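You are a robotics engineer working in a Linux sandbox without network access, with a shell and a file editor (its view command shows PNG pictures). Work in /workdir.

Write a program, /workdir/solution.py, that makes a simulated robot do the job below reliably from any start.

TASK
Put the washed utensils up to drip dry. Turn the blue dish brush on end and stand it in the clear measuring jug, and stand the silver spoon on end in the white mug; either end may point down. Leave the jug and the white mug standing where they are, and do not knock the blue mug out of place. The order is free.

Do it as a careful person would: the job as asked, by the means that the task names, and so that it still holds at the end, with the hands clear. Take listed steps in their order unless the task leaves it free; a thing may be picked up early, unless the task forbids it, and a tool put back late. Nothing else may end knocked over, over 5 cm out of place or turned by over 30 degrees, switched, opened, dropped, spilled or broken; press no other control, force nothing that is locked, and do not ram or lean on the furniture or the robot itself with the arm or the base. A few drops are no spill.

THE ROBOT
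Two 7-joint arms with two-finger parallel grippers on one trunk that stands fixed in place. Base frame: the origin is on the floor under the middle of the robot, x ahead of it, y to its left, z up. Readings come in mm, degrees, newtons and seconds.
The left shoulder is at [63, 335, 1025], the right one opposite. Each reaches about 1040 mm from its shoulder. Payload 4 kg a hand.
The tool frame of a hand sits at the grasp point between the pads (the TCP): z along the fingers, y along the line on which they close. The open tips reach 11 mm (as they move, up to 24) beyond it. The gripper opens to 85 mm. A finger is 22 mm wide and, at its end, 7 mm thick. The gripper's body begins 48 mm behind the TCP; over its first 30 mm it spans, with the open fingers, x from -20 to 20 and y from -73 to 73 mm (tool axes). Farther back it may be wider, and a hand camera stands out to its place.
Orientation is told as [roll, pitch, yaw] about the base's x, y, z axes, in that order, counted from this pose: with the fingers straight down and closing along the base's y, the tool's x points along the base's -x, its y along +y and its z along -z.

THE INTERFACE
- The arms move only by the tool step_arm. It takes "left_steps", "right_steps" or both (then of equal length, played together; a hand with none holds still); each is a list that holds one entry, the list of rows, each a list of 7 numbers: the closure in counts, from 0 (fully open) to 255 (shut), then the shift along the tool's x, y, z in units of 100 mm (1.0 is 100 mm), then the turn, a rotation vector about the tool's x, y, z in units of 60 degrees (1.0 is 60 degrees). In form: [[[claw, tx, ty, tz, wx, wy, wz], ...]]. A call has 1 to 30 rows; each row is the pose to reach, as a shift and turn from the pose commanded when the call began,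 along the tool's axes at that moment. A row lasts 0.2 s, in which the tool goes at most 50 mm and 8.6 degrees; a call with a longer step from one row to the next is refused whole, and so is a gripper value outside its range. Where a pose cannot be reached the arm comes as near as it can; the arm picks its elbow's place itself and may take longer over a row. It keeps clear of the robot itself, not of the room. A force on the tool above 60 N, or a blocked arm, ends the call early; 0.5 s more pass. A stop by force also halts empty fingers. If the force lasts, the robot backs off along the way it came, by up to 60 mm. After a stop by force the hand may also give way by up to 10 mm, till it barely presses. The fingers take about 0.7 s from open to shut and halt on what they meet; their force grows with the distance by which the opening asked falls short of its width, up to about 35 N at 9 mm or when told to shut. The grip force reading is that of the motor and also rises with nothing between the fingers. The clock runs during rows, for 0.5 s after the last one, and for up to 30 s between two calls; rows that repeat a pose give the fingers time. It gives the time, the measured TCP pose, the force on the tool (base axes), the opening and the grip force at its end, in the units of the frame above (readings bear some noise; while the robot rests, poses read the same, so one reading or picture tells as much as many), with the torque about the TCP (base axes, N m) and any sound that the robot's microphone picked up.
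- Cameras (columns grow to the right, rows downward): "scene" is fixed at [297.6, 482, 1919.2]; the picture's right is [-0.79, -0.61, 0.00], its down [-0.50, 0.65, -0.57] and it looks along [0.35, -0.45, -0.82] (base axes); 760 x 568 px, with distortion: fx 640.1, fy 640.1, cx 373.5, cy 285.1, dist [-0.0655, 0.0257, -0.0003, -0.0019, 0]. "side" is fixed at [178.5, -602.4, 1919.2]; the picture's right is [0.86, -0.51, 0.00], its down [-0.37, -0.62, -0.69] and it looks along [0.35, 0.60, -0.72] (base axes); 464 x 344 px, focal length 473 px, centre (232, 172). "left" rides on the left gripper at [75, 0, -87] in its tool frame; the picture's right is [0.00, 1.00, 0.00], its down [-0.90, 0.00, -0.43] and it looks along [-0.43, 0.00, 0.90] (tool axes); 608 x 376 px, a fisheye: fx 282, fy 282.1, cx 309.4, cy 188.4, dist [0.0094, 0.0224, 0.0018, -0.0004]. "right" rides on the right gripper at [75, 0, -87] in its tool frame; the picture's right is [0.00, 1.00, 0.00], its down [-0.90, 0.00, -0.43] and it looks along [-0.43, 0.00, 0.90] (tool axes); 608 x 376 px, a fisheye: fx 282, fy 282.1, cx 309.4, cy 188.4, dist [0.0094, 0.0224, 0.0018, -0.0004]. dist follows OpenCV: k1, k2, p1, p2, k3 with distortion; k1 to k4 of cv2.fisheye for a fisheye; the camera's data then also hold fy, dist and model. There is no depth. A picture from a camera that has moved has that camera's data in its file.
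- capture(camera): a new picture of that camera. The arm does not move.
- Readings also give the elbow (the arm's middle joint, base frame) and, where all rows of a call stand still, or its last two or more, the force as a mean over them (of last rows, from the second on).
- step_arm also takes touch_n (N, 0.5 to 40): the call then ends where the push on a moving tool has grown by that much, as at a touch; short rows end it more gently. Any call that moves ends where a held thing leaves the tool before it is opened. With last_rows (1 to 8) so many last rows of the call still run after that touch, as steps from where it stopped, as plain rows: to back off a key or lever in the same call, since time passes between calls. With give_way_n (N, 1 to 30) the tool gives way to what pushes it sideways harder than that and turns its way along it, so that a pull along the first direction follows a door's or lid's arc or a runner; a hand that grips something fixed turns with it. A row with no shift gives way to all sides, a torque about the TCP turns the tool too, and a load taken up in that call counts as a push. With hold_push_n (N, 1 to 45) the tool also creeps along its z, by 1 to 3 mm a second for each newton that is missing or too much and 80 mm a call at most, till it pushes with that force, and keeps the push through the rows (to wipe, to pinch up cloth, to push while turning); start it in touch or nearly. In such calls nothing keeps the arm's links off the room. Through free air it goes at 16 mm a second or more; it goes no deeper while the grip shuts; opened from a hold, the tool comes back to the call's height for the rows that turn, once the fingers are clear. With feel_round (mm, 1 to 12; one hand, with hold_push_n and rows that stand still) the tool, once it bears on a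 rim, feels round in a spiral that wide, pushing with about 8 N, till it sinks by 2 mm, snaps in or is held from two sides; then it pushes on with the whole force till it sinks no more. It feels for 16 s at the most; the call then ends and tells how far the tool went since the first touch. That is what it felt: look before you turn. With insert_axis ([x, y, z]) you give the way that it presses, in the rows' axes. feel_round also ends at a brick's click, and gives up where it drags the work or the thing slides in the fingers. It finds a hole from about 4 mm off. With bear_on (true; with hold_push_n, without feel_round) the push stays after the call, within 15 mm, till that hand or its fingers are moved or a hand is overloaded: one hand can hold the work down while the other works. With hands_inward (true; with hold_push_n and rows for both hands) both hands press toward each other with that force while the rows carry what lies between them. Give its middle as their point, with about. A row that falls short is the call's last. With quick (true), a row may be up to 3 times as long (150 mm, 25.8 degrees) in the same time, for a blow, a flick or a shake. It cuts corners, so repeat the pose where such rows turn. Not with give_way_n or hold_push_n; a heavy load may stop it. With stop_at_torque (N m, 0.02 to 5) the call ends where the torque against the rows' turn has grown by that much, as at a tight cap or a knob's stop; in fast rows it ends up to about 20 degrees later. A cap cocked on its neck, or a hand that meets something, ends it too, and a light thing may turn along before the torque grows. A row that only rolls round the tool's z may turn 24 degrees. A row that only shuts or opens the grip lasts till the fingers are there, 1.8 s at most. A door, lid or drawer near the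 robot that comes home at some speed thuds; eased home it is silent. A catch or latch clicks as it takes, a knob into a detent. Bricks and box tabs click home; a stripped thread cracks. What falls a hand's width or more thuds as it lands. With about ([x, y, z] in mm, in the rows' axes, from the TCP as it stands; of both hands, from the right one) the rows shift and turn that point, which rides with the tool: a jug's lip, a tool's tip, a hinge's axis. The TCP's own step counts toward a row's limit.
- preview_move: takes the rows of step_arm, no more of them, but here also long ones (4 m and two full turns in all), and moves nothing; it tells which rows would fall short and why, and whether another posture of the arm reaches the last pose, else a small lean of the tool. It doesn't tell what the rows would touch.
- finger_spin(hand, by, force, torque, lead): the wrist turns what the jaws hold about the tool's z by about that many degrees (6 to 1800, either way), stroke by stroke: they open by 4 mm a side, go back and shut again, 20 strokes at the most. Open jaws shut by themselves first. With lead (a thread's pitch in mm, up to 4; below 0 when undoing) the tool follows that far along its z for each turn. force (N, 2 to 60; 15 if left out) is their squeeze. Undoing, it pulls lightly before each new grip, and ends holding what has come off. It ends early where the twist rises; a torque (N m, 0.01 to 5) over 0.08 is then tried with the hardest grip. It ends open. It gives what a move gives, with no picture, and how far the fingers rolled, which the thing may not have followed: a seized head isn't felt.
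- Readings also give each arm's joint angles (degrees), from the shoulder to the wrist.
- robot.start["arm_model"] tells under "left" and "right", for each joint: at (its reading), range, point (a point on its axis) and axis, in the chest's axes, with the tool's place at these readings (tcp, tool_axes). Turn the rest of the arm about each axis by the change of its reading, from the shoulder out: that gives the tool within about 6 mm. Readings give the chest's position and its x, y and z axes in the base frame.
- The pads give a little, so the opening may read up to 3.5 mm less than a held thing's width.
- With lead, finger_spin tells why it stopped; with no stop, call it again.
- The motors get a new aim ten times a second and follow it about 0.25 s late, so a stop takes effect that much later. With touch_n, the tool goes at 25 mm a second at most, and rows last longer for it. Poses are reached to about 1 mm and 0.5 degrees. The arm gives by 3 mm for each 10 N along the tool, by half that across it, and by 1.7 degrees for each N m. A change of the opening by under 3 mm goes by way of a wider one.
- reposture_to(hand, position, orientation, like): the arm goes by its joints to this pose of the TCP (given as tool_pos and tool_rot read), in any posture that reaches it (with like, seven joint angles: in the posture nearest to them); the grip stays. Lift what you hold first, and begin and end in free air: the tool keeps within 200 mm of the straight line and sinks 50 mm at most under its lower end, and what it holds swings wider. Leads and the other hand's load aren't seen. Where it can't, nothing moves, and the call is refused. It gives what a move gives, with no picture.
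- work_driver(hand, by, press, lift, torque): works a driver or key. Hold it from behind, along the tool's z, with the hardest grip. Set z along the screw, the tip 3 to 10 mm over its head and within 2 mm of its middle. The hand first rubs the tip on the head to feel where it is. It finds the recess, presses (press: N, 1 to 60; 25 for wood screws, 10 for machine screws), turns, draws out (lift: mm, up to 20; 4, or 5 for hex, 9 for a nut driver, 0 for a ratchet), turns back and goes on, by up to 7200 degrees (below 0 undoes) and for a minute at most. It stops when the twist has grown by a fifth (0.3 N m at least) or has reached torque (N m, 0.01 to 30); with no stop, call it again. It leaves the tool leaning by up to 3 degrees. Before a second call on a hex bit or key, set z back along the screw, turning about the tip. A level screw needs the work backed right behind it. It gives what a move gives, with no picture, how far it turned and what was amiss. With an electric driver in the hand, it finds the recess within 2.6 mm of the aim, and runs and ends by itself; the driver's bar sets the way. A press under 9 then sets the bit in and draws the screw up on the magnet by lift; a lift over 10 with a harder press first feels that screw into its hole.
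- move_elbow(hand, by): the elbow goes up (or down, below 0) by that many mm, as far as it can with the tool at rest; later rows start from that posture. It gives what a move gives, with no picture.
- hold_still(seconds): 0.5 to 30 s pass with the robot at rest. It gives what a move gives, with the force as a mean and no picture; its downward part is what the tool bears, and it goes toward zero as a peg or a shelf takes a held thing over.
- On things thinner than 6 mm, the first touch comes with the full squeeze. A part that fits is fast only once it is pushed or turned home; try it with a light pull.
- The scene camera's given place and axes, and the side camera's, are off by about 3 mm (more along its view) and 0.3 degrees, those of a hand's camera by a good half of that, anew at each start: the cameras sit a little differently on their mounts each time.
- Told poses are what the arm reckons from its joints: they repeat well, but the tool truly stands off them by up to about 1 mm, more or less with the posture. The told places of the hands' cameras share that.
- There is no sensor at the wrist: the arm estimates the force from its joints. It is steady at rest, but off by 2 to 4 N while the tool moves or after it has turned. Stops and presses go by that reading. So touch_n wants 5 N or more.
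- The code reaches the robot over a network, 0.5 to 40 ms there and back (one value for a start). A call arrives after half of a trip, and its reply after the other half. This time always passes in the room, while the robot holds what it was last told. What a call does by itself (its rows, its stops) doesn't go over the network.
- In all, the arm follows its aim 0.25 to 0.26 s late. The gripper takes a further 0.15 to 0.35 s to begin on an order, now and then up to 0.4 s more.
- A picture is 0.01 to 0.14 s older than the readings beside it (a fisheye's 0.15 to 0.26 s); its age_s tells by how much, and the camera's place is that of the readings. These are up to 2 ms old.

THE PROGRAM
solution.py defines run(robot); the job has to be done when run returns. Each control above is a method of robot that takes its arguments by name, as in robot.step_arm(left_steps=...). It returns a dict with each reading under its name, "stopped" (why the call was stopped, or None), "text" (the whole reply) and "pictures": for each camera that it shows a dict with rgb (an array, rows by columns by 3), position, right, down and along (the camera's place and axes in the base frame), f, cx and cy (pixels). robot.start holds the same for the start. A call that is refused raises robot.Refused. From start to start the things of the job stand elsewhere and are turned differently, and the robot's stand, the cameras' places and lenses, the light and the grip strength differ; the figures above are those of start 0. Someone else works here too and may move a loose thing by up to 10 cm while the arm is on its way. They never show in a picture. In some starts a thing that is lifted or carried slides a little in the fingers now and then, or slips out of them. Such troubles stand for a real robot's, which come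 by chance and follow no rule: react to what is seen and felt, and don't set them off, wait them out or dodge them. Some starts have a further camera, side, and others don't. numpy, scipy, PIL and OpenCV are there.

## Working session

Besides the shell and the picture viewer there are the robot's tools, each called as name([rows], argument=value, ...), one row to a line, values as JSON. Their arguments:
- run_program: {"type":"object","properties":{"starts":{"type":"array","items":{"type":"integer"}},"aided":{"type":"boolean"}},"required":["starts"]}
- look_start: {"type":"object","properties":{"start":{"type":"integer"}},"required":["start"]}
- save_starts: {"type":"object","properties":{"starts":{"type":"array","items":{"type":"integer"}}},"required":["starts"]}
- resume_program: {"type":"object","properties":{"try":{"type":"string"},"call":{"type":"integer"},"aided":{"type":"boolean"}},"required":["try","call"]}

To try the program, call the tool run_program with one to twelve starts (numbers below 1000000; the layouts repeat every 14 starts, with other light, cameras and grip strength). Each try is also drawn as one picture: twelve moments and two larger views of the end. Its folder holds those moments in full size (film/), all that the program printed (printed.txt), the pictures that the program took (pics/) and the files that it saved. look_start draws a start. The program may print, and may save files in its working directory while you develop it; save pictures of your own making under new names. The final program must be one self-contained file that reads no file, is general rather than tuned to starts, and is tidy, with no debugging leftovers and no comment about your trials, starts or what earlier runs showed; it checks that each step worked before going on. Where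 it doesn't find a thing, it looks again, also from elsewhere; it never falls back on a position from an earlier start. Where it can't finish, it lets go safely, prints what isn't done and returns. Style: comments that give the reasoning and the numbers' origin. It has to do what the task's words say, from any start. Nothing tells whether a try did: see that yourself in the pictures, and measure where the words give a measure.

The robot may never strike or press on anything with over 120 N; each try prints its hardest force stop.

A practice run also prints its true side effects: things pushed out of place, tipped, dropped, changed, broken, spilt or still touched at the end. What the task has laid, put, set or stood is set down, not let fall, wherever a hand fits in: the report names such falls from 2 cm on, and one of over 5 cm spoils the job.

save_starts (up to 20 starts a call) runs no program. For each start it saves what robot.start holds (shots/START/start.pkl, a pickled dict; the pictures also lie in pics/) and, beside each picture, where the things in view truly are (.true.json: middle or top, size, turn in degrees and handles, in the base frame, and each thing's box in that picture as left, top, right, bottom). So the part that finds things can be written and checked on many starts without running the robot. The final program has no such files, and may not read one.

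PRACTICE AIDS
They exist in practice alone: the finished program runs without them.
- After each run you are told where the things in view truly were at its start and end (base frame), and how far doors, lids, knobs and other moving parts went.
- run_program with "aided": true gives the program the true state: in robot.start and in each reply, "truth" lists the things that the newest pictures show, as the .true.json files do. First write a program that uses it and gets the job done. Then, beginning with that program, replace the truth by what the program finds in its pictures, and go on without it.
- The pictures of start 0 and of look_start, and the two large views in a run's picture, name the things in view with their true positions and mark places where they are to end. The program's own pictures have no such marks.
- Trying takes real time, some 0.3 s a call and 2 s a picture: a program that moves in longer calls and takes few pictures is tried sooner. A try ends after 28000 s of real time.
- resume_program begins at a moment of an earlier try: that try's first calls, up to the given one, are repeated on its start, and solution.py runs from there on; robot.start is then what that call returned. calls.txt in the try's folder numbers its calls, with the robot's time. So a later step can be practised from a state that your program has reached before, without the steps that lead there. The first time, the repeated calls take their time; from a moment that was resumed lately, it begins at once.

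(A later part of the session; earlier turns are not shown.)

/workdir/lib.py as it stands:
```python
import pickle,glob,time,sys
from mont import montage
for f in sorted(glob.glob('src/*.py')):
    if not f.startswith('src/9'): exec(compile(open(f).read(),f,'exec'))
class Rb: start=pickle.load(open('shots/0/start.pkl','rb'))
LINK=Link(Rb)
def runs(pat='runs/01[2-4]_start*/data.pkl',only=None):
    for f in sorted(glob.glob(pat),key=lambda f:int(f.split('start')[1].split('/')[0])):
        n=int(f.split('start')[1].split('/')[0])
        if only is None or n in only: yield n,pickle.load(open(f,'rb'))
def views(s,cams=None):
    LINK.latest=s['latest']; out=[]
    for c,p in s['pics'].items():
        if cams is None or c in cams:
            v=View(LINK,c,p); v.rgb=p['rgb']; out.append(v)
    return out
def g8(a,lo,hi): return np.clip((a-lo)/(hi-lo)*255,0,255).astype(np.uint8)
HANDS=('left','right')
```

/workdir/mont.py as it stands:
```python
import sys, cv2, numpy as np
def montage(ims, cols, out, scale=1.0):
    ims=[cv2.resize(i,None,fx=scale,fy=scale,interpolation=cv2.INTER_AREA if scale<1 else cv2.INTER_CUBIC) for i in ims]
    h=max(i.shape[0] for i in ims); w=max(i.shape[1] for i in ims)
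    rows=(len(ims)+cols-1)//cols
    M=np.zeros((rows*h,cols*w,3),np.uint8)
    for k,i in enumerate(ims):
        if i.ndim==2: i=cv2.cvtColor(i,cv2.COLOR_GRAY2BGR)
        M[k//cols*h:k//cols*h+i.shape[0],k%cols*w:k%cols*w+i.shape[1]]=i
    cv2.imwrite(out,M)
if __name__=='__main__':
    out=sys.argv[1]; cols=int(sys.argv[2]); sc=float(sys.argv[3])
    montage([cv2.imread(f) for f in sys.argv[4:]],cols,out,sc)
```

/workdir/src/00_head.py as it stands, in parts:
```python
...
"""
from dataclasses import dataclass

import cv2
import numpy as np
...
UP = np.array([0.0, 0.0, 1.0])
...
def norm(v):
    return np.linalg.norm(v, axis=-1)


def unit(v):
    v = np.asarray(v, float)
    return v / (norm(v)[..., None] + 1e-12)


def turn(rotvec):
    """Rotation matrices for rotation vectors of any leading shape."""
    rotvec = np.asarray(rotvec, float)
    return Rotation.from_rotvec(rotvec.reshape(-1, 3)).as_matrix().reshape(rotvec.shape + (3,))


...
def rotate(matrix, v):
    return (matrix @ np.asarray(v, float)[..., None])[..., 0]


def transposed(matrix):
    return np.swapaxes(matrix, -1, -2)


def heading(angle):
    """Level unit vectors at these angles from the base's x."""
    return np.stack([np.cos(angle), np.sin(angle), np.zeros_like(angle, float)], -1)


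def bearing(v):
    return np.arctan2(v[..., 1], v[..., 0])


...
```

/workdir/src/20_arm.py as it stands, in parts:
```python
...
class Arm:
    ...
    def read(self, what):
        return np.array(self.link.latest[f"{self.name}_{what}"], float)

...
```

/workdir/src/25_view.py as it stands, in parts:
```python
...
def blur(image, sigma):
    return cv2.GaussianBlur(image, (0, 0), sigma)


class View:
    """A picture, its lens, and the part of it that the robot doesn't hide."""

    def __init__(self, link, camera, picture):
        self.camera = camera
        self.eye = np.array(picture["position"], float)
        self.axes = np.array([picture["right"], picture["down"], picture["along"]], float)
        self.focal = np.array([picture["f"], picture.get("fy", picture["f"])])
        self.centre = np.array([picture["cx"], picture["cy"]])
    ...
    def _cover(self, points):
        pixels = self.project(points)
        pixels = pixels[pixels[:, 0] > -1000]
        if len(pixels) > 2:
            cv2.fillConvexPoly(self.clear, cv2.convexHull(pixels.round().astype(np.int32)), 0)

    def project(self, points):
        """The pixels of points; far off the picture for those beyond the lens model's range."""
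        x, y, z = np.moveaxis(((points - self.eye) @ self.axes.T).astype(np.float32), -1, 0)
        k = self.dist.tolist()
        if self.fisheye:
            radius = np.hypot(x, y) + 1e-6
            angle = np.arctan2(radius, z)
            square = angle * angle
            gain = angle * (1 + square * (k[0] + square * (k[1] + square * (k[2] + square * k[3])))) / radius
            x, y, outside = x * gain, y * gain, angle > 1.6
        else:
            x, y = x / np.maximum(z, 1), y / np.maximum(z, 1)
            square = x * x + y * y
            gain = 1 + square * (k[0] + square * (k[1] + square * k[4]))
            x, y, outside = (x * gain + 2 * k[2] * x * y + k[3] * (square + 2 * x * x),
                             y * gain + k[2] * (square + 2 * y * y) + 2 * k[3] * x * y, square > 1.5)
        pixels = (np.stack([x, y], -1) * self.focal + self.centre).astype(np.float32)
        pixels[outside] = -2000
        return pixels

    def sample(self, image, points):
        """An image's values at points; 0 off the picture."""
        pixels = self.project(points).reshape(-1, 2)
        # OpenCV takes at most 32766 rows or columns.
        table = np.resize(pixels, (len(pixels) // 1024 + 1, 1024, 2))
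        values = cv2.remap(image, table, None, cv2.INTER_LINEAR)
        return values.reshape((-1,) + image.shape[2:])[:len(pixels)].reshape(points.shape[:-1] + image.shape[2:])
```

View /workdir/v/a.png

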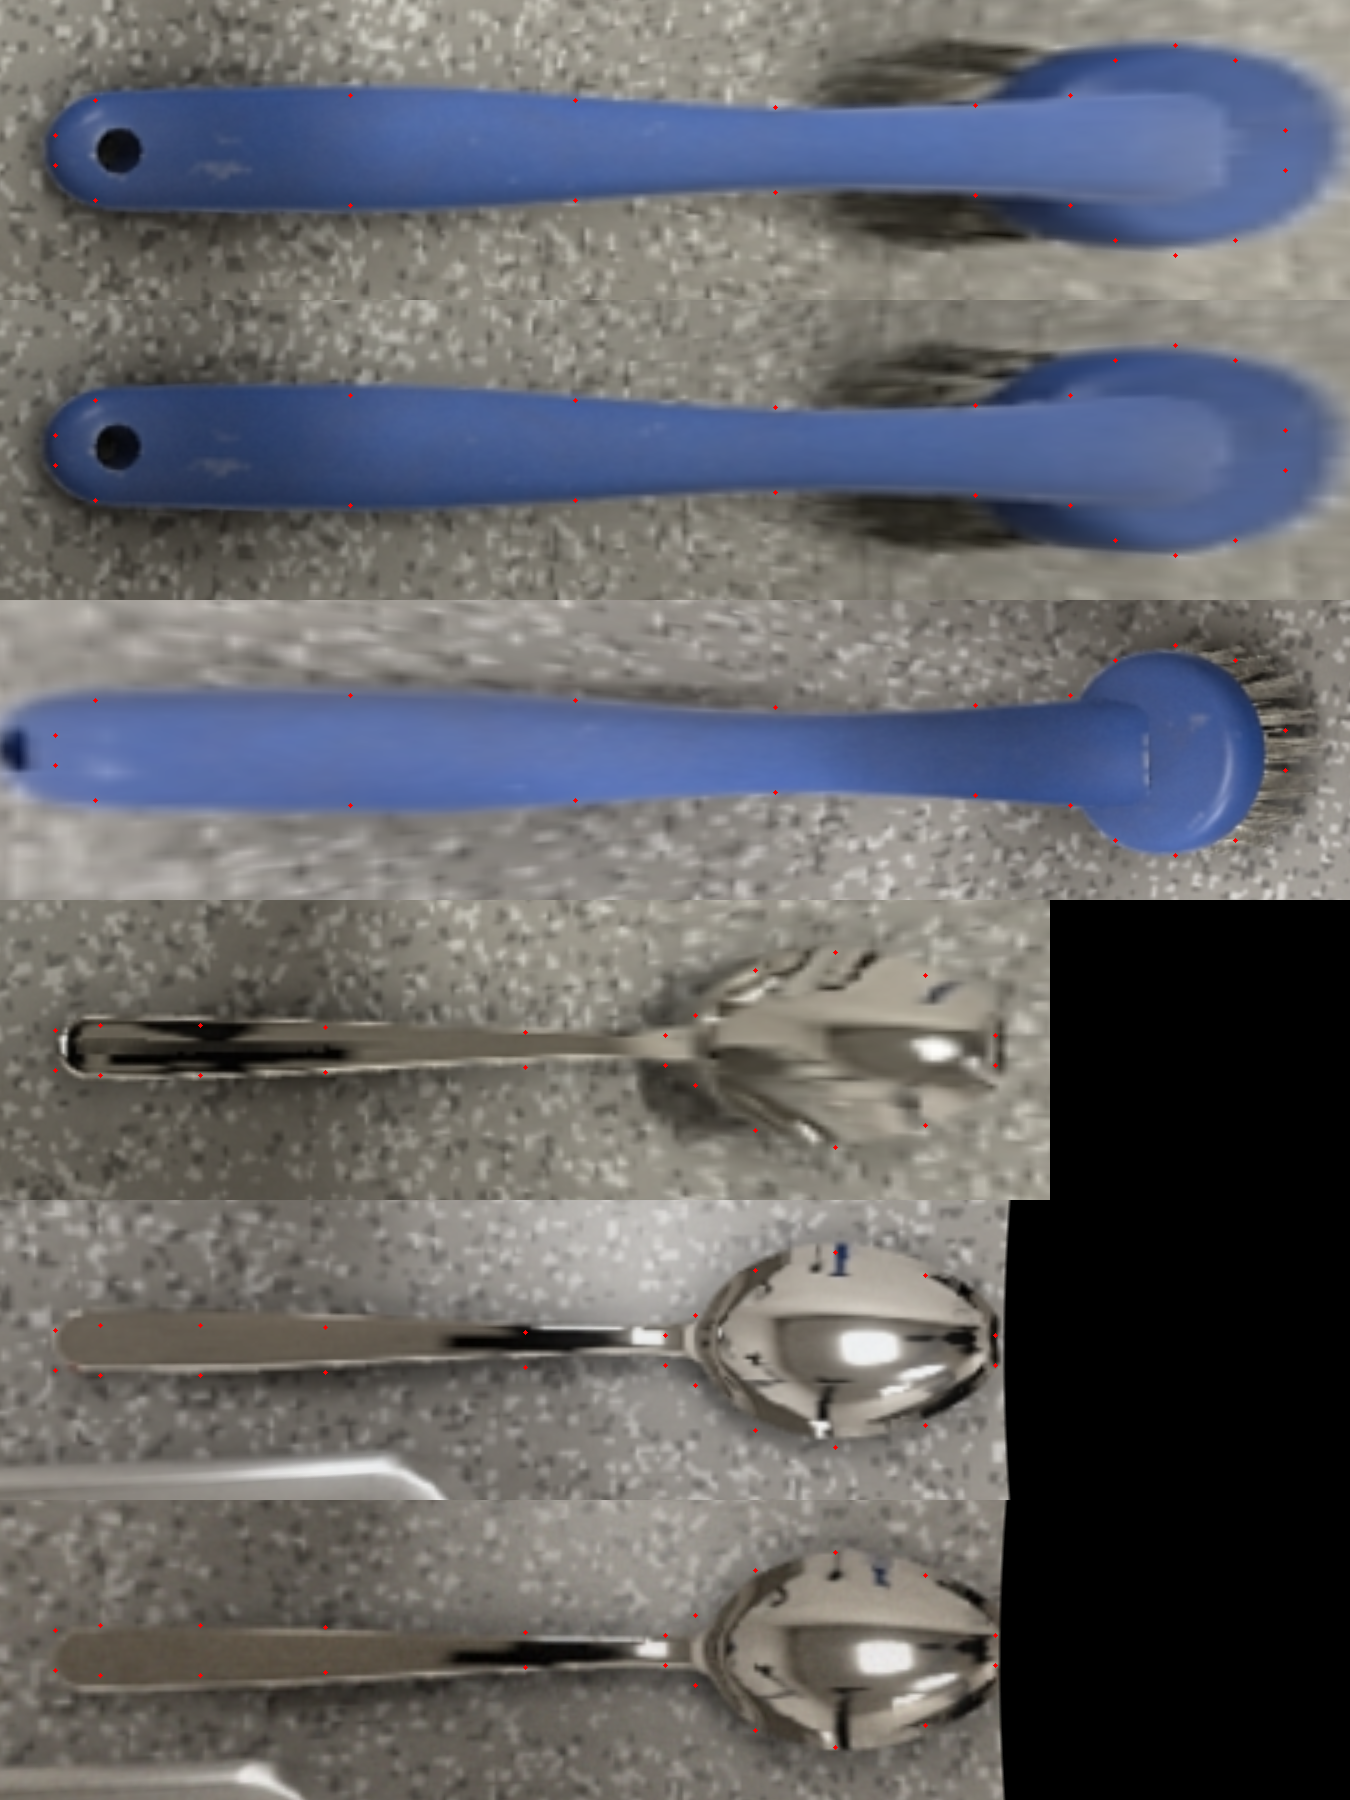

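```bash
cd /workdir && cat > src/05_things.py <<'E'
# ---------------------------------------------------------------- the things (shapes measured on close pictures)

@dataclass(frozen=True, eq=False)
class Vessel:
    name: str
    look: str               # "clear", "blue" or "white"
    foot_radius: float
    rim_radius: float
    height: float
    floor: float            # height of the inside bottom
    handle: np.ndarray      # rows of distance from the axis and height along the handle's middle


@dataclass(frozen=True, eq=False)
class Utensil:
    """Its own frame lies on the counter under its middle, x toward the head and z up."""
    name: str
    look: str               # "blue" or "chrome"
    vessel: Vessel
    spine: np.ndarray       # rows of x, z, half width and half thickness along it
    neck: float             # x where the head begins
    balls: np.ndarray       # rows of x, z and radius that cover it
    grips: tuple            # each: x of the grip, the end that goes down (1: head), a cost
    tilts: tuple            # degrees by which the fingers may point toward the lower end
    fingertip_height: float
    offset: float           # of the lower end from the vessel's axis
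    lean: float             # from the bottom to just short of the vessel's rim

    def height(self, x):
        return np.interp(x, self.spine[:, 0], self.spine[:, 1])

    @property
    def half_length(self):
        return self.spine[-1, 0]


MUG_HANDLE = np.array([[44, 80], [56, 82], [67, 74], [72, 58], [68, 41], [56, 30], [44, 28]], float)
JUG = Vessel("measuring jug", "clear", 48, 60, 145, 7,
             np.array([[66, 133], [80, 134], [92, 130], [96, 110], [96, 85], [95, 60], [94, 40]], float))
WHITE_MUG = Vessel("white mug", "white", 38, 39, 95, 10, MUG_HANDLE)
BLUE_MUG = Vessel("blue mug", "blue", 38, 39, 95, 10, MUG_HANDLE)
KETTLE = Vessel("kettle", "white", 88, 65, 215, 0,
                np.array([[75, 195], [105, 197], [128, 188], [135, 150], [133, 110], [125, 70], [95, 55]], float))

BRUSH = Utensil(
    "dish brush", "blue", JUG,
    spine=np.array([[-125, 6, 1, 1], [-121, 6, 8, 4], [-113, 7, 11, 6], [-90, 9, 12, 7], [-65, 13, 12, 7.5],
                    [-42, 18, 11.5, 7], [-20, 23, 10, 7], [0, 27, 8.5, 6], [20, 30, 8, 6], [40, 32, 8, 6],
                    [60, 33, 9, 6], [78, 32, 10, 6], [86, 31, 16, 7], [99, 30, 20.5, 7], [112, 29, 16, 6],
                    [120, 28, 2, 3]], float), neck=70,
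    balls=np.array([[-113, 7, 12], [-65, 13, 12], [-20, 23, 12], [20, 30, 11], [60, 33, 11], [100, 19, 26]], float),
    grips=((-70, 1, 0.0), (-92, 1, 1.0), (55, -1, 1.5)), tilts=(20, 10, 30, 0, -10, -20), fingertip_height=3.0,
    offset=4.0, lean=np.radians(19))

# The handle lies flat at its end, so it is taken where it has risen to 8 mm; that is still
# 125 mm from the bowl's tip, and the mug is 85 mm deep.
SPOON = Utensil(
    "spoon", "chrome", WHITE_MUG,
    spine=np.array([[-94, 2, 1, 1], [-89, 2, 5.5, 1.3], [-65, 3, 5.7, 1.3], [-40, 6, 5, 1.3], [-20, 10, 4.3, 1.3],
                    [0, 14, 3.6, 1.5], [16, 16, 3, 1.5], [31, 17, 2.6, 1.5], [35, 15, 7.5, 2], [42, 14, 14, 3],
                    [52, 13.5, 18.5, 4], [63, 13.5, 19.8, 4], [75, 13.5, 17.5, 4], [86, 14, 12, 3], [93, 14, 5, 2],
                    [95, 14, 0.5, 1]], float), neck=30,
    balls=np.array([[-88, 2, 6], [-50, 5, 6], [-10, 12, 6], [25, 17, 6], [60, 12, 19], [84, 13, 10]], float),
    grips=((-32, 1, 0.0),), tilts=(12, 22, 2, 30), fingertip_height=0.7,
    offset=8.0, lean=np.radians(22))


E
python3 - <<'E'
s=open('/workdir/src/25_view.py').read()
s=s.replace('''    def project(self, points):''','''    @cached_property
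    def colour(self):
        """The picture with its cast taken out; most of a kitchen is grey."""
        colour = self.log - self.grey[..., None]
        return colour - np.median(colour[(self.clear > 0) & (self.grey >= np.median(self.grey))], 0)

    @cached_property
    def blue(self):
        """0 to 1; blue plastic and glaze reflect at least 1.5 times as much blue as red."""
        return np.clip((blur(self.colour[..., 2] - self.colour[..., 0], 0.7) - 0.12) / 0.3, 0, 1) * self.clear

    @cached_property
    def tint(self):
        """About 1 through the jug, whose plastic lets 2 % more green pass than red and blue.

        The weights cancel a change from warm to cool light. Black is too grainy to tell, and blue would count too.
        """
        tint = blur(self.colour @ np.float32([-0.7, 1, -0.3]), 1.2) / 0.022
        telling = (blur(self.grey, 1.2) > np.log(60)) & (blur(self.blue, 2) < 0.04)
        return np.clip(tint, -0.4, 1.3) * telling * self.clear

    @cached_property
    def edges(self):
        """How well the picture runs along one direction at each pixel, as a vector at twice its angle.

        It is blind to which side is the brighter, as chrome needs, and speckle runs every way and averages out.
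        """
        down, right = np.gradient(blur(self.grey, 0.6))
        tensor = blur(np.stack([down * down - right * right, -2 * down * right, down * down + right * right], -1), 1.3)
        grain = np.median(tensor[..., 2][self.clear > 0])
        return tensor[..., :2] / (tensor[..., 2:] + grain) * self.clear[..., None]

    @cached_property
    def glint(self):
        """Contrast of a few pixels' size that runs in more than one direction, as in a spoon's bowl."""
        down, right = np.gradient(blur(self.grey, 1.2))
        a, b, c = (blur(product, 2.5) for product in (down * down, down * right, right * right))
        least = (a + c) / 2 - np.hypot((a - c) / 2, b)
        return least / (least + 4 * np.median(least[self.clear > 0])) * self.clear

    def along(self, lines):
        """For each piece of polylines: how well the picture runs along it, from -1 to 1."""
        pixels = self.project(lines)
        right, down = np.moveaxis(np.diff(pixels, axis=-2), -1, 0)
        edges = look_up(self.edges, (pixels[..., 1:, :] + pixels[..., :-1, :]) / 2)
        return (edges[..., 0] * (right * right - down * down) + edges[..., 1] * 2 * right * down) / (right * right + down * down + 1)

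    def project(self, points):''')
s=s[:s.index('    def sample(')]+'''    def sample(self, image, points):
        return look_up(image, self.project(points))


'''
s=s.replace('''class View:''','''def look_up(image, pixels):
    """An image's values at pixels; 0 off the picture."""
    count = pixels.size // 2
    table = np.resize(pixels, (count // 1024 + 1, 1024, 2))     # OpenCV takes at most 32766 rows or columns
    values = cv2.remap(image, table, None, cv2.INTER_LINEAR).reshape((-1,) + image.shape[2:])
    return values[:count].reshape(pixels.shape[:-1] + image.shape[2:])


class View:''')
open('/workdir/src/25_view.py','w').write(s)
s=open('/workdir/src/00_head.py').read()
s=s.replace('from dataclasses import dataclass\n','from dataclasses import dataclass\nfrom functools import cached_property\n')
open('/workdir/src/00_head.py','w').write(s)
E
cat > src/26_find.py <<'E'
# ---------------------------------------------------------------- fitting the things' shapes to pictures

def best_fit(score, seeds, spread, keep=12):
    """Climb from the best seeds by ever finer random steps; gives the best pose and its score."""
    rng = np.random.default_rng(0)
    values = np.concatenate([score(part) for part in np.array_split(seeds, len(seeds) // 2000 + 1)])
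    best = seeds[np.argsort(-values)[:keep]]
    for step in 0.7 ** np.arange(3 + 2 * len(spread)):
        trials = best[:, None] + rng.normal(size=(len(best), 32, len(spread))) * step * np.asarray(spread)
        trials[:, 0] = best
        values = score(trials.reshape(-1, len(spread))).reshape(len(best), -1)
        best, values = trials[np.arange(len(best)), values.argmax(1)], values.max(1)
    return best[values.argmax()], values.max()


def pooled(evidence):
    """One score from each view's (score, share seen). Hidden parts tell nothing, and little seen proves little."""
    scores, seen = np.sum(evidence, 0)
    return scores / np.maximum(seen + 0.15, 0.35 * len(evidence) + 0.15)


def grid(*axes):
    return np.stack(np.meshgrid(*axes, indexing="ij"), -1).reshape(-1, len(axes))


def at_height(places, z):
    return np.concatenate([places[..., :2], np.full(places.shape[:-1] + (1,), z)], -1)


def lying_frames(poses, top):
    """The origins and axes of utensils that lie at these x, y and yaw."""
    return at_height(poses, top), turn(poses[..., 2:] * UP)


def utensil_evidence(utensil, view, origins, axes):
    x, z, half_width, half_thickness = utensil.spine.T
    spine = np.column_stack([x, 0 * x, z])
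    # All in the utensil's frame: its oval section shows this outline to the eye.
    eyes = rotate(transposed(axes), view.eye - origins)[:, None]
    across = unit(np.cross([1.0, 0, 0], eyes - spine))
    section = np.column_stack([0 * x, half_width, half_thickness])
    flank = section * unit(section * across)
    margin = across * (1.5 + 2 * norm(eyes - spine)[..., None] / view.focal[0])

    def placed(offsets):
        points = spine + np.stack([offsets, -offsets], 1)
        return origins[:, None, None] + points @ transposed(axes)[:, None]

    if utensil.look == "blue":
        inside = placed(0.7 * flank)
        ends = [[1, 0, 0]] * (np.sign(x) * (np.abs(x) > 0.9 * x[-1]))[:, None] * norm(margin)[..., None]
        outside = placed(flank + 0.7 * margin) + (ends @ transposed(axes))[:, None]
        seen = view.sample(view.clear, inside) * view.sample(view.clear, outside)
        return ((view.sample(view.blue, inside) - view.sample(view.blue, outside)) * seen).mean((1, 2)), seen.mean((1, 2))
    # Handle and head count alike. A long edge in the room runs along a handle too, but has no bowl.
    head = x[:-1] >= utensil.neck
    weights = np.diff(x) / np.where(head, x[-1] - utensil.neck, utensil.neck - x[0]) / 4
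    outline = placed(flank)
    along = view.along(outline) - 0.5 * np.maximum(0, view.along(placed(flank + 2 * margin)))
    seen = view.sample(view.clear, outline)
    seen = np.minimum(seen[..., 1:], seen[..., :-1])
    return ((along - view.sample(view.blue, outline)[..., 1:]) * seen @ weights).sum(1), (seen @ weights).sum(1)


def utensil_score(utensil, views, origins, axes):
    return pooled([utensil_evidence(utensil, view, origins, axes) for view in views])


def find_lying(utensil, views, top, places):
    """The x, y and yaw of a lying utensil whose head is at one of these places, and its score."""
    x, z, _ = utensil.balls[-1 if utensil.look == "blue" else -2]
    heads = at_height(places, top + utensil.height(x))
    hints = pooled([(view.sample(view.blue if utensil.look == "blue" else view.glint, heads),
                     view.sample(view.clear, heads)) for view in views])
    likely = places[np.argsort(-hints)[:400]]
    index, yaw = grid(np.arange(len(likely)), np.radians(np.arange(0, 360, 5))).T
    seeds = np.column_stack([likely[index.astype(int)] - x * heading(yaw)[:, :2], yaw])
    return best_fit(lambda poses: utensil_score(utensil, views, *lying_frames(poses, top)), seeds, (3, 3, 0.04))


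def vessel_evidence(vessel, view, feet):
    """feet are the middles of the vessel's underside."""
    rise = view.eye[2] - feet[:, 2:]
    away = bearing(feet - view.eye)[:, None]
    # Seen from the eye the rim covers a larger circle on the counter; the outline's sides touch it and the foot.
    growth = rise / np.maximum(rise - vessel.height, 1)
    apart = norm((feet - view.eye)[:, :2])[:, None] * (growth - 1)
    side = np.arccos(np.clip((vessel.foot_radius - vessel.rim_radius * growth) / (apart + 1), -1, 1))
    wall_shows = np.clip(4 * np.sin(side[:, 0]) - 1, 0, 1)

    def points(level, angle, margin=0.0):
        radius = vessel.foot_radius + level * (vessel.rim_radius - vessel.foot_radius) + margin
        return feet[:, None] + heading(away + angle) * np.asarray(radius)[..., None] + np.asarray(level)[..., None] * vessel.height * UP

    def outline(margin, far):
        """From one end of the rim's far part down the side, round the foot and up again; then that far part."""
        down, near = np.linspace(1, 0, 4), np.linspace(1, -1, 7)[1:-1]
        return np.concatenate([points(down, side, margin), points(0.0, np.pi - (np.pi - side) * near, margin),
                               points(down[::-1], -side, margin), points(1.0, side * np.linspace(-1, 1, far + 2)[1:-1], margin)], 1)

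    if vessel.look == "clear":
        inside, outside = (np.concatenate([outline(margin, 10), outline(3 * margin, 10)], 1) for margin in (-4, 4))
        seen = view.sample(view.clear, inside) * view.sample(view.clear, outside)
        return ((view.sample(view.tint, inside) - view.sample(view.tint, outside)) * seen).mean(1), seen.mean(1)
    rim, body = points(1.0, np.linspace(0, 2 * np.pi, 21), -1.5), outline(0.0, 0)
    wall = points(np.repeat([0.3, 0.7], 3), np.pi + np.tile([-0.7, 0, 0.7], 2))
    blue = view.sample(view.blue, wall).mean(1) * (0.5 if vessel.look == "blue" else -1)
    return (0.6 * view.along(rim).mean(1) + wall_shows * (0.4 * view.along(body).mean(1) + blue),
            0.6 * view.sample(view.clear, rim).mean(1) + 0.4 * wall_shows * view.sample(view.clear, body).mean(1))


def find_vessel(vessel, views, top, places):
    """The x and y of a vessel's axis, sought from these places, and its score."""
    return best_fit(lambda at: pooled([vessel_evidence(vessel, view, at_height(at, top)) for view in views]), places, (3, 3))


def find_handle(vessel, views, top, axis):
    """The direction in which a vessel's handle points, and its lead over any other direction."""
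    angles = np.radians(np.arange(0, 360, 3))
    line = at_height(axis, top) + heading(angles)[:, None] * vessel.handle[:, :1] + vessel.handle[:, 1:] * UP
    evidence = []
    for view in views:
        across = unit(np.cross(np.gradient(line, axis=1), line - view.eye))
        if vessel.look == "clear":
            fit = view.sample(view.tint, line) - (view.sample(view.tint, line + 14 * across) + view.sample(view.tint, line - 14 * across)) / 2
        else:
            fit = (view.along(line + 5 * across) + view.along(line - 5 * across)) / 2
        evidence.append((fit.mean(1), view.sample(view.clear, line).mean(1)))
    scores = pooled(evidence)
    best = scores.argmax()
    return angles[best], scores[best] - scores[np.cos(angles - angles[best]) < 0.9].max()


E
cat > e4.py <<'E'
from lib import *
def wrap(a): return (np.degrees(a)+180)%360-180
for n,d in runs():
    V=[v for s in d[:5] if s['tag'] in('park','survey') for v in views(s)]; T=d[0]['truth']
    mid=np.mean([t['centre'] for k,t in T.items() if k in('spoon','dish brush','white mug','measuring jug')],0)
    places=grid(np.arange(-330,380,6),np.arange(-420,420,6))+mid[:2]; out=f'{n:3d}'
    for u in (BRUSH,SPOON):
        t0=time.time(); p,sc=find_lying(u,V,910,places); t=T[u.name]
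        out+=f' | {u.name[:5]} {norm(p[:2]-t["centre"][:2]):4.1f} {wrap(p[2]-np.radians(t["yaw"])):4.0f} {sc:.2f} {time.time()-t0:.0f}s'
    for u in (JUG,WHITE_MUG,BLUE_MUG):
        t0=time.time(); p,sc=find_vessel(u,V,910,places); t=T[u.name]; h,lead=find_handle(u,V,910,p)
        out+=f' | {u.name[:4]} {norm(p[:2]-t["axis_at"][:2]):4.1f} {sc:.2f} h{wrap(h-np.radians(t["yaw"])):4.0f} {lead:.2f} {time.time()-t0:.0f}s'
    p,sc=find_vessel(KETTLE,V,910,places); h,lead=find_handle(KETTLE,V,910,p)
    print(out,'| k',p.round(),'%.2f %.0f %.2f'%(sc,wrap(h),lead),flush=True)
E
timeout 550 python3 e4.py
```

```text
  1 | dish   3.2    0 0.87 3s | spoon  1.6    1 0.39 2s | meas  1.7 0.56 h   1 0.37 1s | whit  1.5 0.74 h  -3 0.29 1s | blue  1.2 1.19 h   0 0.44 1s | k [888. 202.] 0.64 -90 0.55
  5 | dish   2.8    0 0.85 2s | spoon 337.6   14 0.33 2s | meas  2.7 0.49 h   3 0.38 1s | whit  1.1 0.76 h   2 0.36 1s | blue  0.9 1.24 h  -1 0.41 1s | k [891. 252.] 0.64 -96 0.50
 14 | dish   3.8    0 0.65 2s | spoon 201.3  -30 0.39 2s | meas  2.1 0.43 h   0 0.28 1s | whit  1.0 0.70 h   0 0.39 1s | blue  2.2 1.09 h  -3 0.19 1s | k [890. 250.] 0.66 -96 0.34
 16 | dish   4.5   -0 0.85 2s | spoon 213.4    4 0.30 2s | meas  3.3 0.46 h  -1 0.32 2s | whit  3.1 0.71 h  -3 0.18 1s | blue  0.7 1.32 h   0 0.24 1s | k [888. 197.] 0.65 -93 0.54
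 17 | dish   1.2   -0 0.87 2s | spoon 444.0   17 0.40 2s | meas  4.0 0.54 h  -2 0.28 1s | whit  4.7 0.73 h  -3 0.28 1s | blue  4.1 1.14 h  -1 0.42 1s | k [893. 198.] 0.64 -90 0.54
 18 | dish   1.7    0 0.69 2s | spoon 465.4    4 0.47 2s | meas  3.6 0.48 h  -1 0.34 1s | whit  2.2 0.73 h  -3 0.27 1s | blue  2.3 1.20 h  -4 0.44 1s | k [896. 202.] 0.67 -93 0.58
 20 | dish   2.6   -0 0.89 2s | spoon  5.2   -4 0.41 2s | meas  1.7 0.43 h   1 0.39 1s | whit  2.1 0.79 h   0 0.30 1s | blue  2.3 1.16 h   1 0.21 1s | k [895. 200.] 0.66 -93 0.59
 21 | dish   0.9   -0 0.87 2s | spoon 324.7 -180 0.38 2s | meas  3.0 0.47 h   3 0.14 1s | whit  1.9 0.76 h   0 0.42 1s | blue  1.2 1.12 h   0 0.23 1s | k [896. 203.] 0.62 -93 0.40
 22 | dish   3.1   -1 0.71 2s | spoon 474.7 -133 0.45 2s | meas  5.1 0.45 h   0 0.32 1s | whit  3.0 0.76 h   0 0.24 1s | blue  4.5 1.17 h  -1 0.43 1s | k [896. 248.] 0.64 -96 0.50
 23 | dish   4.2   -0 0.69 2s | spoon  8.3    8 0.38 2s | meas  5.5 0.44 h   3 0.30 2s | whit  3.6 0.71 h  -3 0.29 1s | blue  1.7 1.36 h   0 0.28 1s | k [347. 589.] 0.66 0 0.49
 24 | dish   2.1    0 0.88 2s | spoon 499.6  -14 0.38 2s | meas  5.1 0.58 h  -1 0.26 1s | whit  1.5 0.76 h   0 0.28 1s | blue  1.5 1.14 h   2 0.56 1s | k [889. 296.] 0.66 -93 0.53
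 25 | dish   1.5   -0 0.84 2s | spoon  4.1   -0 0.37 2s | meas  4.0 0.49 h   3 0.38 1s | whit  1.2 0.76 h   0 0.28 1s | blue  2.3 1.21 h   5 0.31 1s | k [896. 249.] 0.66 -93 0.55
 26 | dish   4.4   -0 0.77 2s | spoon 10.0    2 0.36 2s | meas  5.4 0.53 h   2 0.26 1s | whit  3.6 0.70 h   0 0.32 1s | blue  4.9 1.20 h   0 0.39 1s | k [898. 254.] 0.66 -96 0.45
 27 | dish   1.8   -0 0.83 2s | spoon 491.9   32 0.48 2s | meas  2.7 0.47 h   1 0.26 1s | whit  2.4 0.77 h   1 0.23 1s | blue  2.5 1.20 h  -2 0.33 1s | k [891. 297.] 0.68 -90 0.47
 29 | dish   3.2   -0 0.75 2s | spoon 466.3   34 0.46 2s | meas  3.4 0.48 h   1 0.30 1s | whit  3.9 0.72 h  -3 0.25 1s | blue  1.7 1.20 h   0 0.42 1s | k [895. 200.] 0.68 -93 0.56
 33 | dish   4.2   -0 0.88 2s | spoon 483.3   25 0.48 2s | meas  3.5 0.49 h   3 0.36 1s | whit  1.5 0.76 h   2 0.34 1s | blue  1.4 1.24 h   2 0.45 1s | k [895. 254.] 0.66 -96 0.49
```

```bash
cd /workdir && cat > e5.py <<'E'
from lib import *
import os
def wrap(a): return (np.degrees(a)+180)%360-180
def cover(v,ves,at,h):
    ring=heading(np.linspace(0,6.28,16)); c=at_height(at,910)
    v._cover(np.concatenate([c+ring*(ves.foot_radius+5),c+ring*(ves.rim_radius+6)+(ves.height+3)*UP]))
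    line=c+heading(np.array(h))*ves.handle[:,:1]+ves.handle[:,1:]*UP
    v._cover((line[:,None]+ring*14).reshape(-1,3))
ims=[]
for n,d in runs():
    V=[v for s in d[:5] if s['tag'] in('park','survey') for v in views(s)]; T=d[0]['truth']
    mid=np.mean([t['centre'] for k,t in T.items() if k in('spoon','dish brush','white mug','measuring jug')],0)
    places=grid(np.arange(-330,380,6),np.arange(-420,420,6))+mid[:2]; out=f'{n:3d}'
    p,sc=find_vessel(KETTLE,V,910,places); h,lead=find_handle(KETTLE,V,910,p)
    V=[v for s in d[:5] if s['tag'] in('park','survey') for v in views(s)]
    for v in V:
        cover(v,KETTLE,p,h)
        for u in(WHITE_MUG,BLUE_MUG): cover(v,u,T[u.name]['axis_at'],np.radians(T[u.name]['yaw']))
    t=T['spoon']; true=np.array([*t['centre'][:2],np.radians(t['yaw'])]); bowl=true[:2]+60*heading(true[2])[:2]
    near=norm(places-bowl)<30
    p1,s1=find_lying(SPOON,V,910,places[near]); p2,s2=find_lying(SPOON,V,910,places[~near])
    print(n,'true %.1f %.0f %.2f'%(norm(p1[:2]-true[:2]),wrap(p1[2]-true[2]),s1),[('%.2f/%.2f'%tuple(float(x[0]) for x in utensil_evidence(SPOON,v,*lying_frames(p1[None],910)))) for v in V],'false',p2[:2].round(),'%.2f'%s2)
    P=at_height(places,924); H=pooled([(v.sample(v.glint,P),v.sample(v.clear,P)) for v in V]).reshape(119,140)
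    im=cv2.cvtColor(cv2.resize(g8(H,0,1),None,fx=3,fy=3),cv2.COLOR_GRAY2BGR)
    for q,c in((p1,(0,255,0)),(p2,(0,0,255))):
        a,b=[((q[:2]+k*heading(q[2])[:2]-places[0])/2).astype(int)[::-1].tolist() for k in(-94,60)]; cv2.line(im,a,b,c); cv2.circle(im,b,14,c)
    ims.append(im[::-1,::-1])
montage(ims,4,'v/a.png',1)
E
timeout 550 python3 e5.py
```

```text
1 true 1.5 1 0.39 ['0.40/1.00', '0.38/1.00', '0.30/1.00', '0.29/0.53', '0.27/0.69', '0.31/0.62'] false [469.   1.] 0.52
5 true 5.3 -0 0.27 ['0.22/0.80', '0.21/1.00', '0.20/1.00', '0.17/0.28', '0.18/0.62', '0.19/0.49'] false [ 957. -356.] 0.48
14 true 4.2 3 0.37 ['0.22/1.00', '0.22/1.00', '0.21/0.49', '0.28/0.46', '0.20/0.40', '0.34/0.56'] false [ 956. -353.] 0.53
16 true 1.5 2 0.27 ['0.16/1.00', '0.37/1.00', '0.30/1.00', '0.24/0.98', '0.05/0.08', '0.00/0.00'] false [469.   2.] 0.49
17 true 6.1 2 0.28 ['0.16/1.00', '0.32/1.00', '0.26/1.00', '0.26/0.52', '0.14/0.43', '0.05/0.16'] false [ 958. -406.] 0.46
18 true 6.8 3 0.32 ['0.28/1.00', '0.36/1.00', '0.30/1.00', '0.22/0.34', '0.20/0.59', '0.01/0.20'] false [ 958. -403.] 0.48
20 true 5.2 -4 0.42 ['0.22/1.00', '0.31/1.00', '0.33/0.46', '0.37/0.78', '0.48/1.00', '0.50/0.93'] false [ 954. -401.] 0.44
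21 true 6.0 2 0.32 ['0.24/1.00', '0.35/1.00', '0.40/0.93', '0.07/0.20', '0.12/0.40', '0.04/0.14'] false [ 958. -403.] 0.48
22 true 7.9 3 0.35 ['0.31/1.00', '0.30/1.00', '0.33/1.00', '0.01/0.01', '0.28/0.44', '0.09/0.17'] false [ 958. -347.] 0.48
23 true 101.4 161 0.49 ['0.57/1.00', '0.35/1.00', '0.53/1.00', '0.56/1.00', '0.36/0.67', '0.00/0.00'] false [459. 767.] 0.53
24 true 121.4 155 0.37 ['0.37/1.00', '0.24/1.00', '0.21/0.30', '0.34/0.80', '0.27/0.50', '0.12/0.43'] false [ 953. -299.] 0.51
25 true 4.0 -0 0.37 ['0.29/1.00', '0.31/1.00', '0.39/1.00', '0.22/0.73', '0.11/0.23', '0.43/0.63'] false [ 956. -355.] 0.46
26 true 10.1 2 0.36 ['0.15/1.00', '0.27/1.00', '0.04/0.61', '0.38/0.56', '0.47/0.75', '0.34/0.60'] false [1049.  175.] 0.42
27 true 3.7 -1 0.37 ['0.33/1.00', '0.40/1.00', '0.28/0.47', '0.26/0.70', '0.18/0.56', '0.21/0.55'] false [ 958. -306.] 0.49
29 true 9.3 -2 0.30 ['0.23/1.00', '0.31/1.00', '0.26/1.00', '0.18/0.59', '0.24/0.66', '0.30/0.70'] false [471.  -8.] 0.51
33 true 2.9 -1 0.27 ['0.19/0.78', '0.25/1.00', '0.20/1.00', '0.16/0.25', '0.18/0.66', '0.21/0.49'] false [473.  15.] 0.50
```

View /workdir/v/a.png

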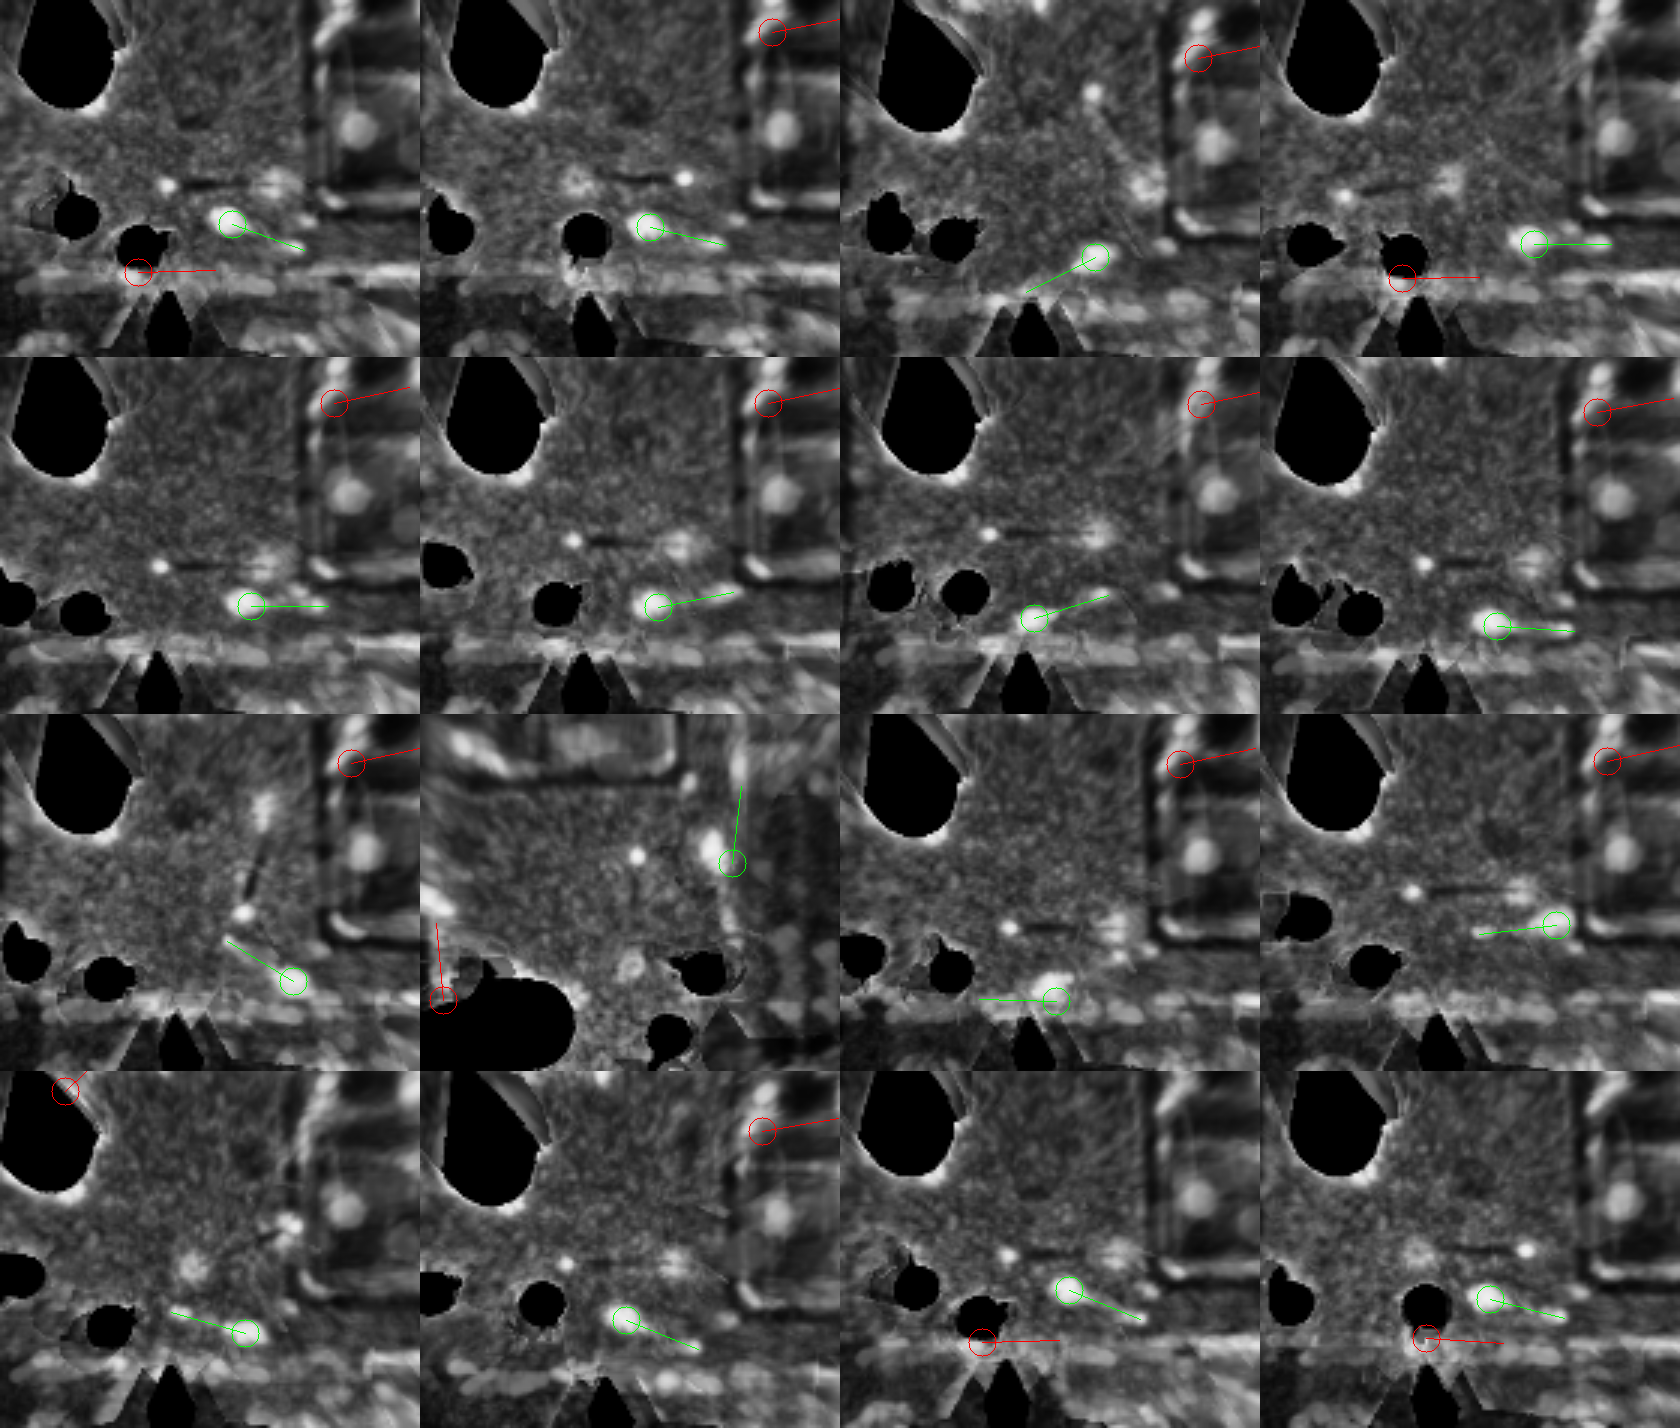

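```bash
cd /workdir && python3 - <<'E'
s=open('src/26_find.py').read()
a=s.index('def utensil_evidence'); b=s.index('def find_lying')
s=s[:a]+'''def utensil_evidence(utensil, view, origins, axes):
    """The scores of the handle and of the head in one view, and the shares of them that it sees."""
    x, z, half_width, half_thickness = utensil.spine.T
    spine = np.column_stack([x, 0 * x, z])
    # In the utensil's frame: the outline that its oval section shows to the eye, and two pixels more.
    rays = rotate(transposed(axes), view.eye - origins)[:, None] - spine
    across = unit(np.cross([1.0, 0, 0], rays))
    section = np.column_stack([0 * x, half_width, half_thickness])
    flank = section * unit(section * across)
    margin = 1 + 1.5 * norm(rays)[..., None] / view.focal[0]

    def placed(points):
        return origins[:, None] + points @ transposed(axes)

    def sides(offsets, middle=spine):
        return np.stack([placed(middle + offsets), placed(middle - offsets)], 1)

    if utensil.look == "blue":
        ends = np.outer(np.sign(x) * (np.abs(x) > 0.9 * x[-1]), [1, 0, 0])
        inside, outside = sides(0.7 * flank), sides(flank + margin * across, spine + margin * ends)
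        seen = view.sample(view.clear, inside) * view.sample(view.clear, outside)
        fit = view.sample(view.blue, inside) - view.sample(view.blue, outside)
        head, lengths = x > utensil.neck, np.ones(len(x))
    else:
        outline = sides(flank)
        seen = view.sample(view.clear, outline)
        seen = np.minimum(seen[..., 1:], seen[..., :-1])
        head, lengths = x[:-1] > utensil.neck, np.diff(x)
        fit = view.along(outline) - view.sample(view.blue, outline)[..., 1:] * ~head
        # A long edge in the room looks like a handle too, but goes on past the ends and has no glinting bowl.
        beyond = np.array([[[sign * (x[-1] + more), 0, z[end]] for more in (8, 20, 32, 44)] for sign, end in ((-1, 0), (1, -1))])
        goes_on = np.stack([np.maximum(0, view.along(placed(line)).mean(-1) - 0.1) for line in beyond]).mean(0)
        fit -= goes_on[:, None, None] * ~head
        fit += 0.4 * (view.sample(view.glint, sides(0.5 * flank))[..., 1:] - 0.5) * head
    weights = np.stack([lengths * part / (lengths * part).sum() for part in (~head, head)], -1)
    return (fit * seen).mean(1) @ weights, seen.mean(1) @ weights


def utensil_score(utensil, views, origins, axes):
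    """The weaker of handle and head counts most."""
    parts = pooled([utensil_evidence(utensil, view, origins, axes) for view in views])
    return (parts.min(-1) + parts.mean(-1)) / 2


'''+s[b:]
open('src/26_find.py','w').write(s)
E
cat > e5.py <<'E'
from lib import *
def wrap(a): return (np.degrees(a)+180)%360-180
def cover(v,ves,at,h):
    ring=heading(np.linspace(0,6.28,16)); c=at_height(at,910)
    v._cover(np.concatenate([c+ring*(ves.foot_radius+5),c+ring*(ves.rim_radius+6)+(ves.height+3)*UP]))
    line=c+heading(np.array(h))*ves.handle[:,:1]+ves.handle[:,1:]*UP
    v._cover((line[:,None]+ring*14).reshape(-1,3))
for n,d in runs():
    V=[v for s in d[:5] if s['tag'] in('park','survey') for v in views(s)]; T=d[0]['truth']
    mid=np.mean([t['centre'] for k,t in T.items() if k in('spoon','dish brush','white mug','measuring jug')],0)
    places=grid(np.arange(-330,380,6),np.arange(-420,420,6))+mid[:2]; out=f'{n:3d}'
    p,sc=find_vessel(KETTLE,V,910,places[::3]); h,lead=find_handle(KETTLE,V,910,p)
    sets=[('survey',[v for s in d[:5] if s['tag'] in('park','survey') for v in views(s)],T)]
    for tag,cams in(('close spoon',HANDS),('poise spoon',HANDS),('end dish brush',('scene','side'))):
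        ss=[s for s in d if s['tag']==tag]
        if ss: sets.append((tag[:5],views(ss[0],cams),ss[0]['truth']))
    for name,V,T in sets:
        for v in V:
            cover(v,KETTLE,p,h)
            for u in(WHITE_MUG,BLUE_MUG): cover(v,u,T[u.name]['axis_at'],np.radians(T[u.name]['yaw']))
        t=T['spoon']; true=np.array([*t['centre'][:2],np.radians(t['yaw'])]); bowl=true[:2]+60*heading(true[2])[:2]
        near=norm(places-bowl)<30
        p1,s1=find_lying(SPOON,V,910,places[near]); p2,s2=find_lying(SPOON,V,910,places[norm(places-bowl)>45])
        out+=' | %s %4.1f %3.0f %.2f f %.2f %s'%(name,norm(p1[:2]-true[:2]),wrap(p1[2]-true[2]),s1,s2,p2[:2].round() if s2>s1-.1 else '')
    print(out,flush=True)
E
timeout 570 python3 e5.py
```

```text
  1 | survey  3.0  -2 0.56 f 0.35  | close  0.5  -1 0.50 f 0.64 [1024.   79.] | poise  2.8  -1 0.49 f 0.34  | end d  3.2  -2 0.58 f 0.45 
  5 | survey  5.0  -0 0.44 f 0.34  | close  5.2  -1 0.51 f 0.58 [1034.  137.] | poise  9.2   1 0.31 f 0.52 [1040.  -34.] | end d  4.1  -3 0.55 f 0.40 
 14 | survey  2.0   7 0.53 f 0.56 [1074.  126.] | close  5.5  -0 0.54 f 0.48 [1050.   90.] | poise  1.8  -1 0.52 f 0.32  | end d  2.6  -2 0.52 f 0.47 [465. -37.]
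 16 | survey  3.8   2 0.42 f 0.34 [ 960. -420.] | close  2.3  -0 0.54 f 0.40  | poise  2.8  -0 0.49 f 0.35  | end d  5.7  -3 0.50 f 0.48 [ 468. -303.]
 17 | survey  5.1  -1 0.47 f 0.42 [463. -10.] | close  3.1  -1 0.61 f 0.41  | poise  9.5   8 0.44 f 0.27  | end d  9.3  -3 0.43 f 0.65 [377. 213.]
 18 | survey  5.5   1 0.49 f 0.39  | close  4.5  -4 0.50 f 0.58 [1061.   45.] | poise  7.1   0 0.50 f 0.26  | end d 10.4  -8 0.52 f 0.40 
 20 | survey  3.1  -2 0.57 f 0.46  | close  1.8  -1 0.57 f 0.53 [1055.   28.] | poise 19.2  -1 0.26 f 0.40 [ 398. -135.] | end d 134.9 174 0.42 f 0.44 [ 718. -269.]
 21 | survey  5.7   1 0.48 f 0.48 [1073.   49.] | close  2.2  -1 0.55 f 0.53 [1044.   47.] | poise  1.3   1 0.52 f 0.27 
 22 | survey  7.7   3 0.44 f 0.38 [456.  32.] | close  4.4   2 0.48 f 0.40 [ 659. -431.] | poise  7.4  -0 0.46 f 0.30  | end d  2.4  -2 0.57 f 0.43 
 23 | survey  6.4   9 0.59 f 0.66 [497. 777.] | close  6.7   1 0.59 f 0.57 [521. 761.] | poise  4.4   0 0.60 f 0.33  | end d  4.7  -0 0.50 f 0.57 [484. 766.]
 24 | survey  4.8  -4 0.53 f 0.37  | close  5.0  -0 0.51 f 0.59 [1054.  135.] | poise  1.3   1 0.59 f 0.39  | end d  0.7  -0 0.53 f 0.54 [ 728. -200.]
 25 | survey  6.1   1 0.45 f 0.39 [466.  61.] | close  6.1   3 0.51 f 0.64 [1071.  112.] | poise  1.8   1 0.49 f 0.36  | end d  2.1   5 0.49 f 0.45 [ 406. -398.]
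 26 | survey  8.9   2 0.51 f 0.43 [ 464. -114.] | close  3.4   1 0.46 f 0.34  | poise  4.5   0 0.60 f 0.36  | end d  1.2   3 0.56 f 0.54 [ 600. -435.]
 27 | survey  5.4  -2 0.59 f 0.60 [1083.  179.] | close  2.1   0 0.52 f 0.62 [1062.  142.] | poise  4.7  -0 0.19 f 0.27 [669.  11.]
 29 | survey  3.7   1 0.48 f 0.35  | close  2.5  -1 0.50 f 0.44 [ 676. -490.] | poise  2.1  -1 0.54 f 0.27  | end d  7.1  -3 0.53 f 0.46 [ 470. -227.]
 33 | survey  2.6  -2 0.43 f 0.43 [870. 160.] | close  4.5  -1 0.49 f 0.62 [1039.  145.] | poise  3.2   0 0.31 f 0.56 [1037.  -33.] | end d  5.5  -5 0.60 f 0.53 [ 731. -245.]
```

```bash
cd /workdir && cat > e6.py <<'E'
from lib import *
ims=[]
for n,d in runs(only=[5,17,20,27,33,25]):
    for tag in('close spoon','poise spoon'):
        s=[s for s in d if s['tag']==tag][0]; v=views(s,HANDS)[0]; t=s['truth']['spoon']
        o,R=lying_frames(np.array([*t['centre'][:2],np.radians(t['yaw'])]),910); x,z,w,_=SPOON.spine.T
        im=v.rgb[...,::-1].copy()
        for sg in(1,-1):
            for p in v.project(o+np.column_stack([x,sg*(w+3),z])@R.T): cv2.circle(im,p.round().astype(int).tolist(),1,(0,0,255),-1)
        cv2.putText(im,f'{n} {tag} {s["latest"]["time"]}',(60,20),0,.6,(0,255,0),2); ims.append(im)
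montage(ims,3,'v/a.png',1)
E
python3 e6.py
```

```text
(no output)
```

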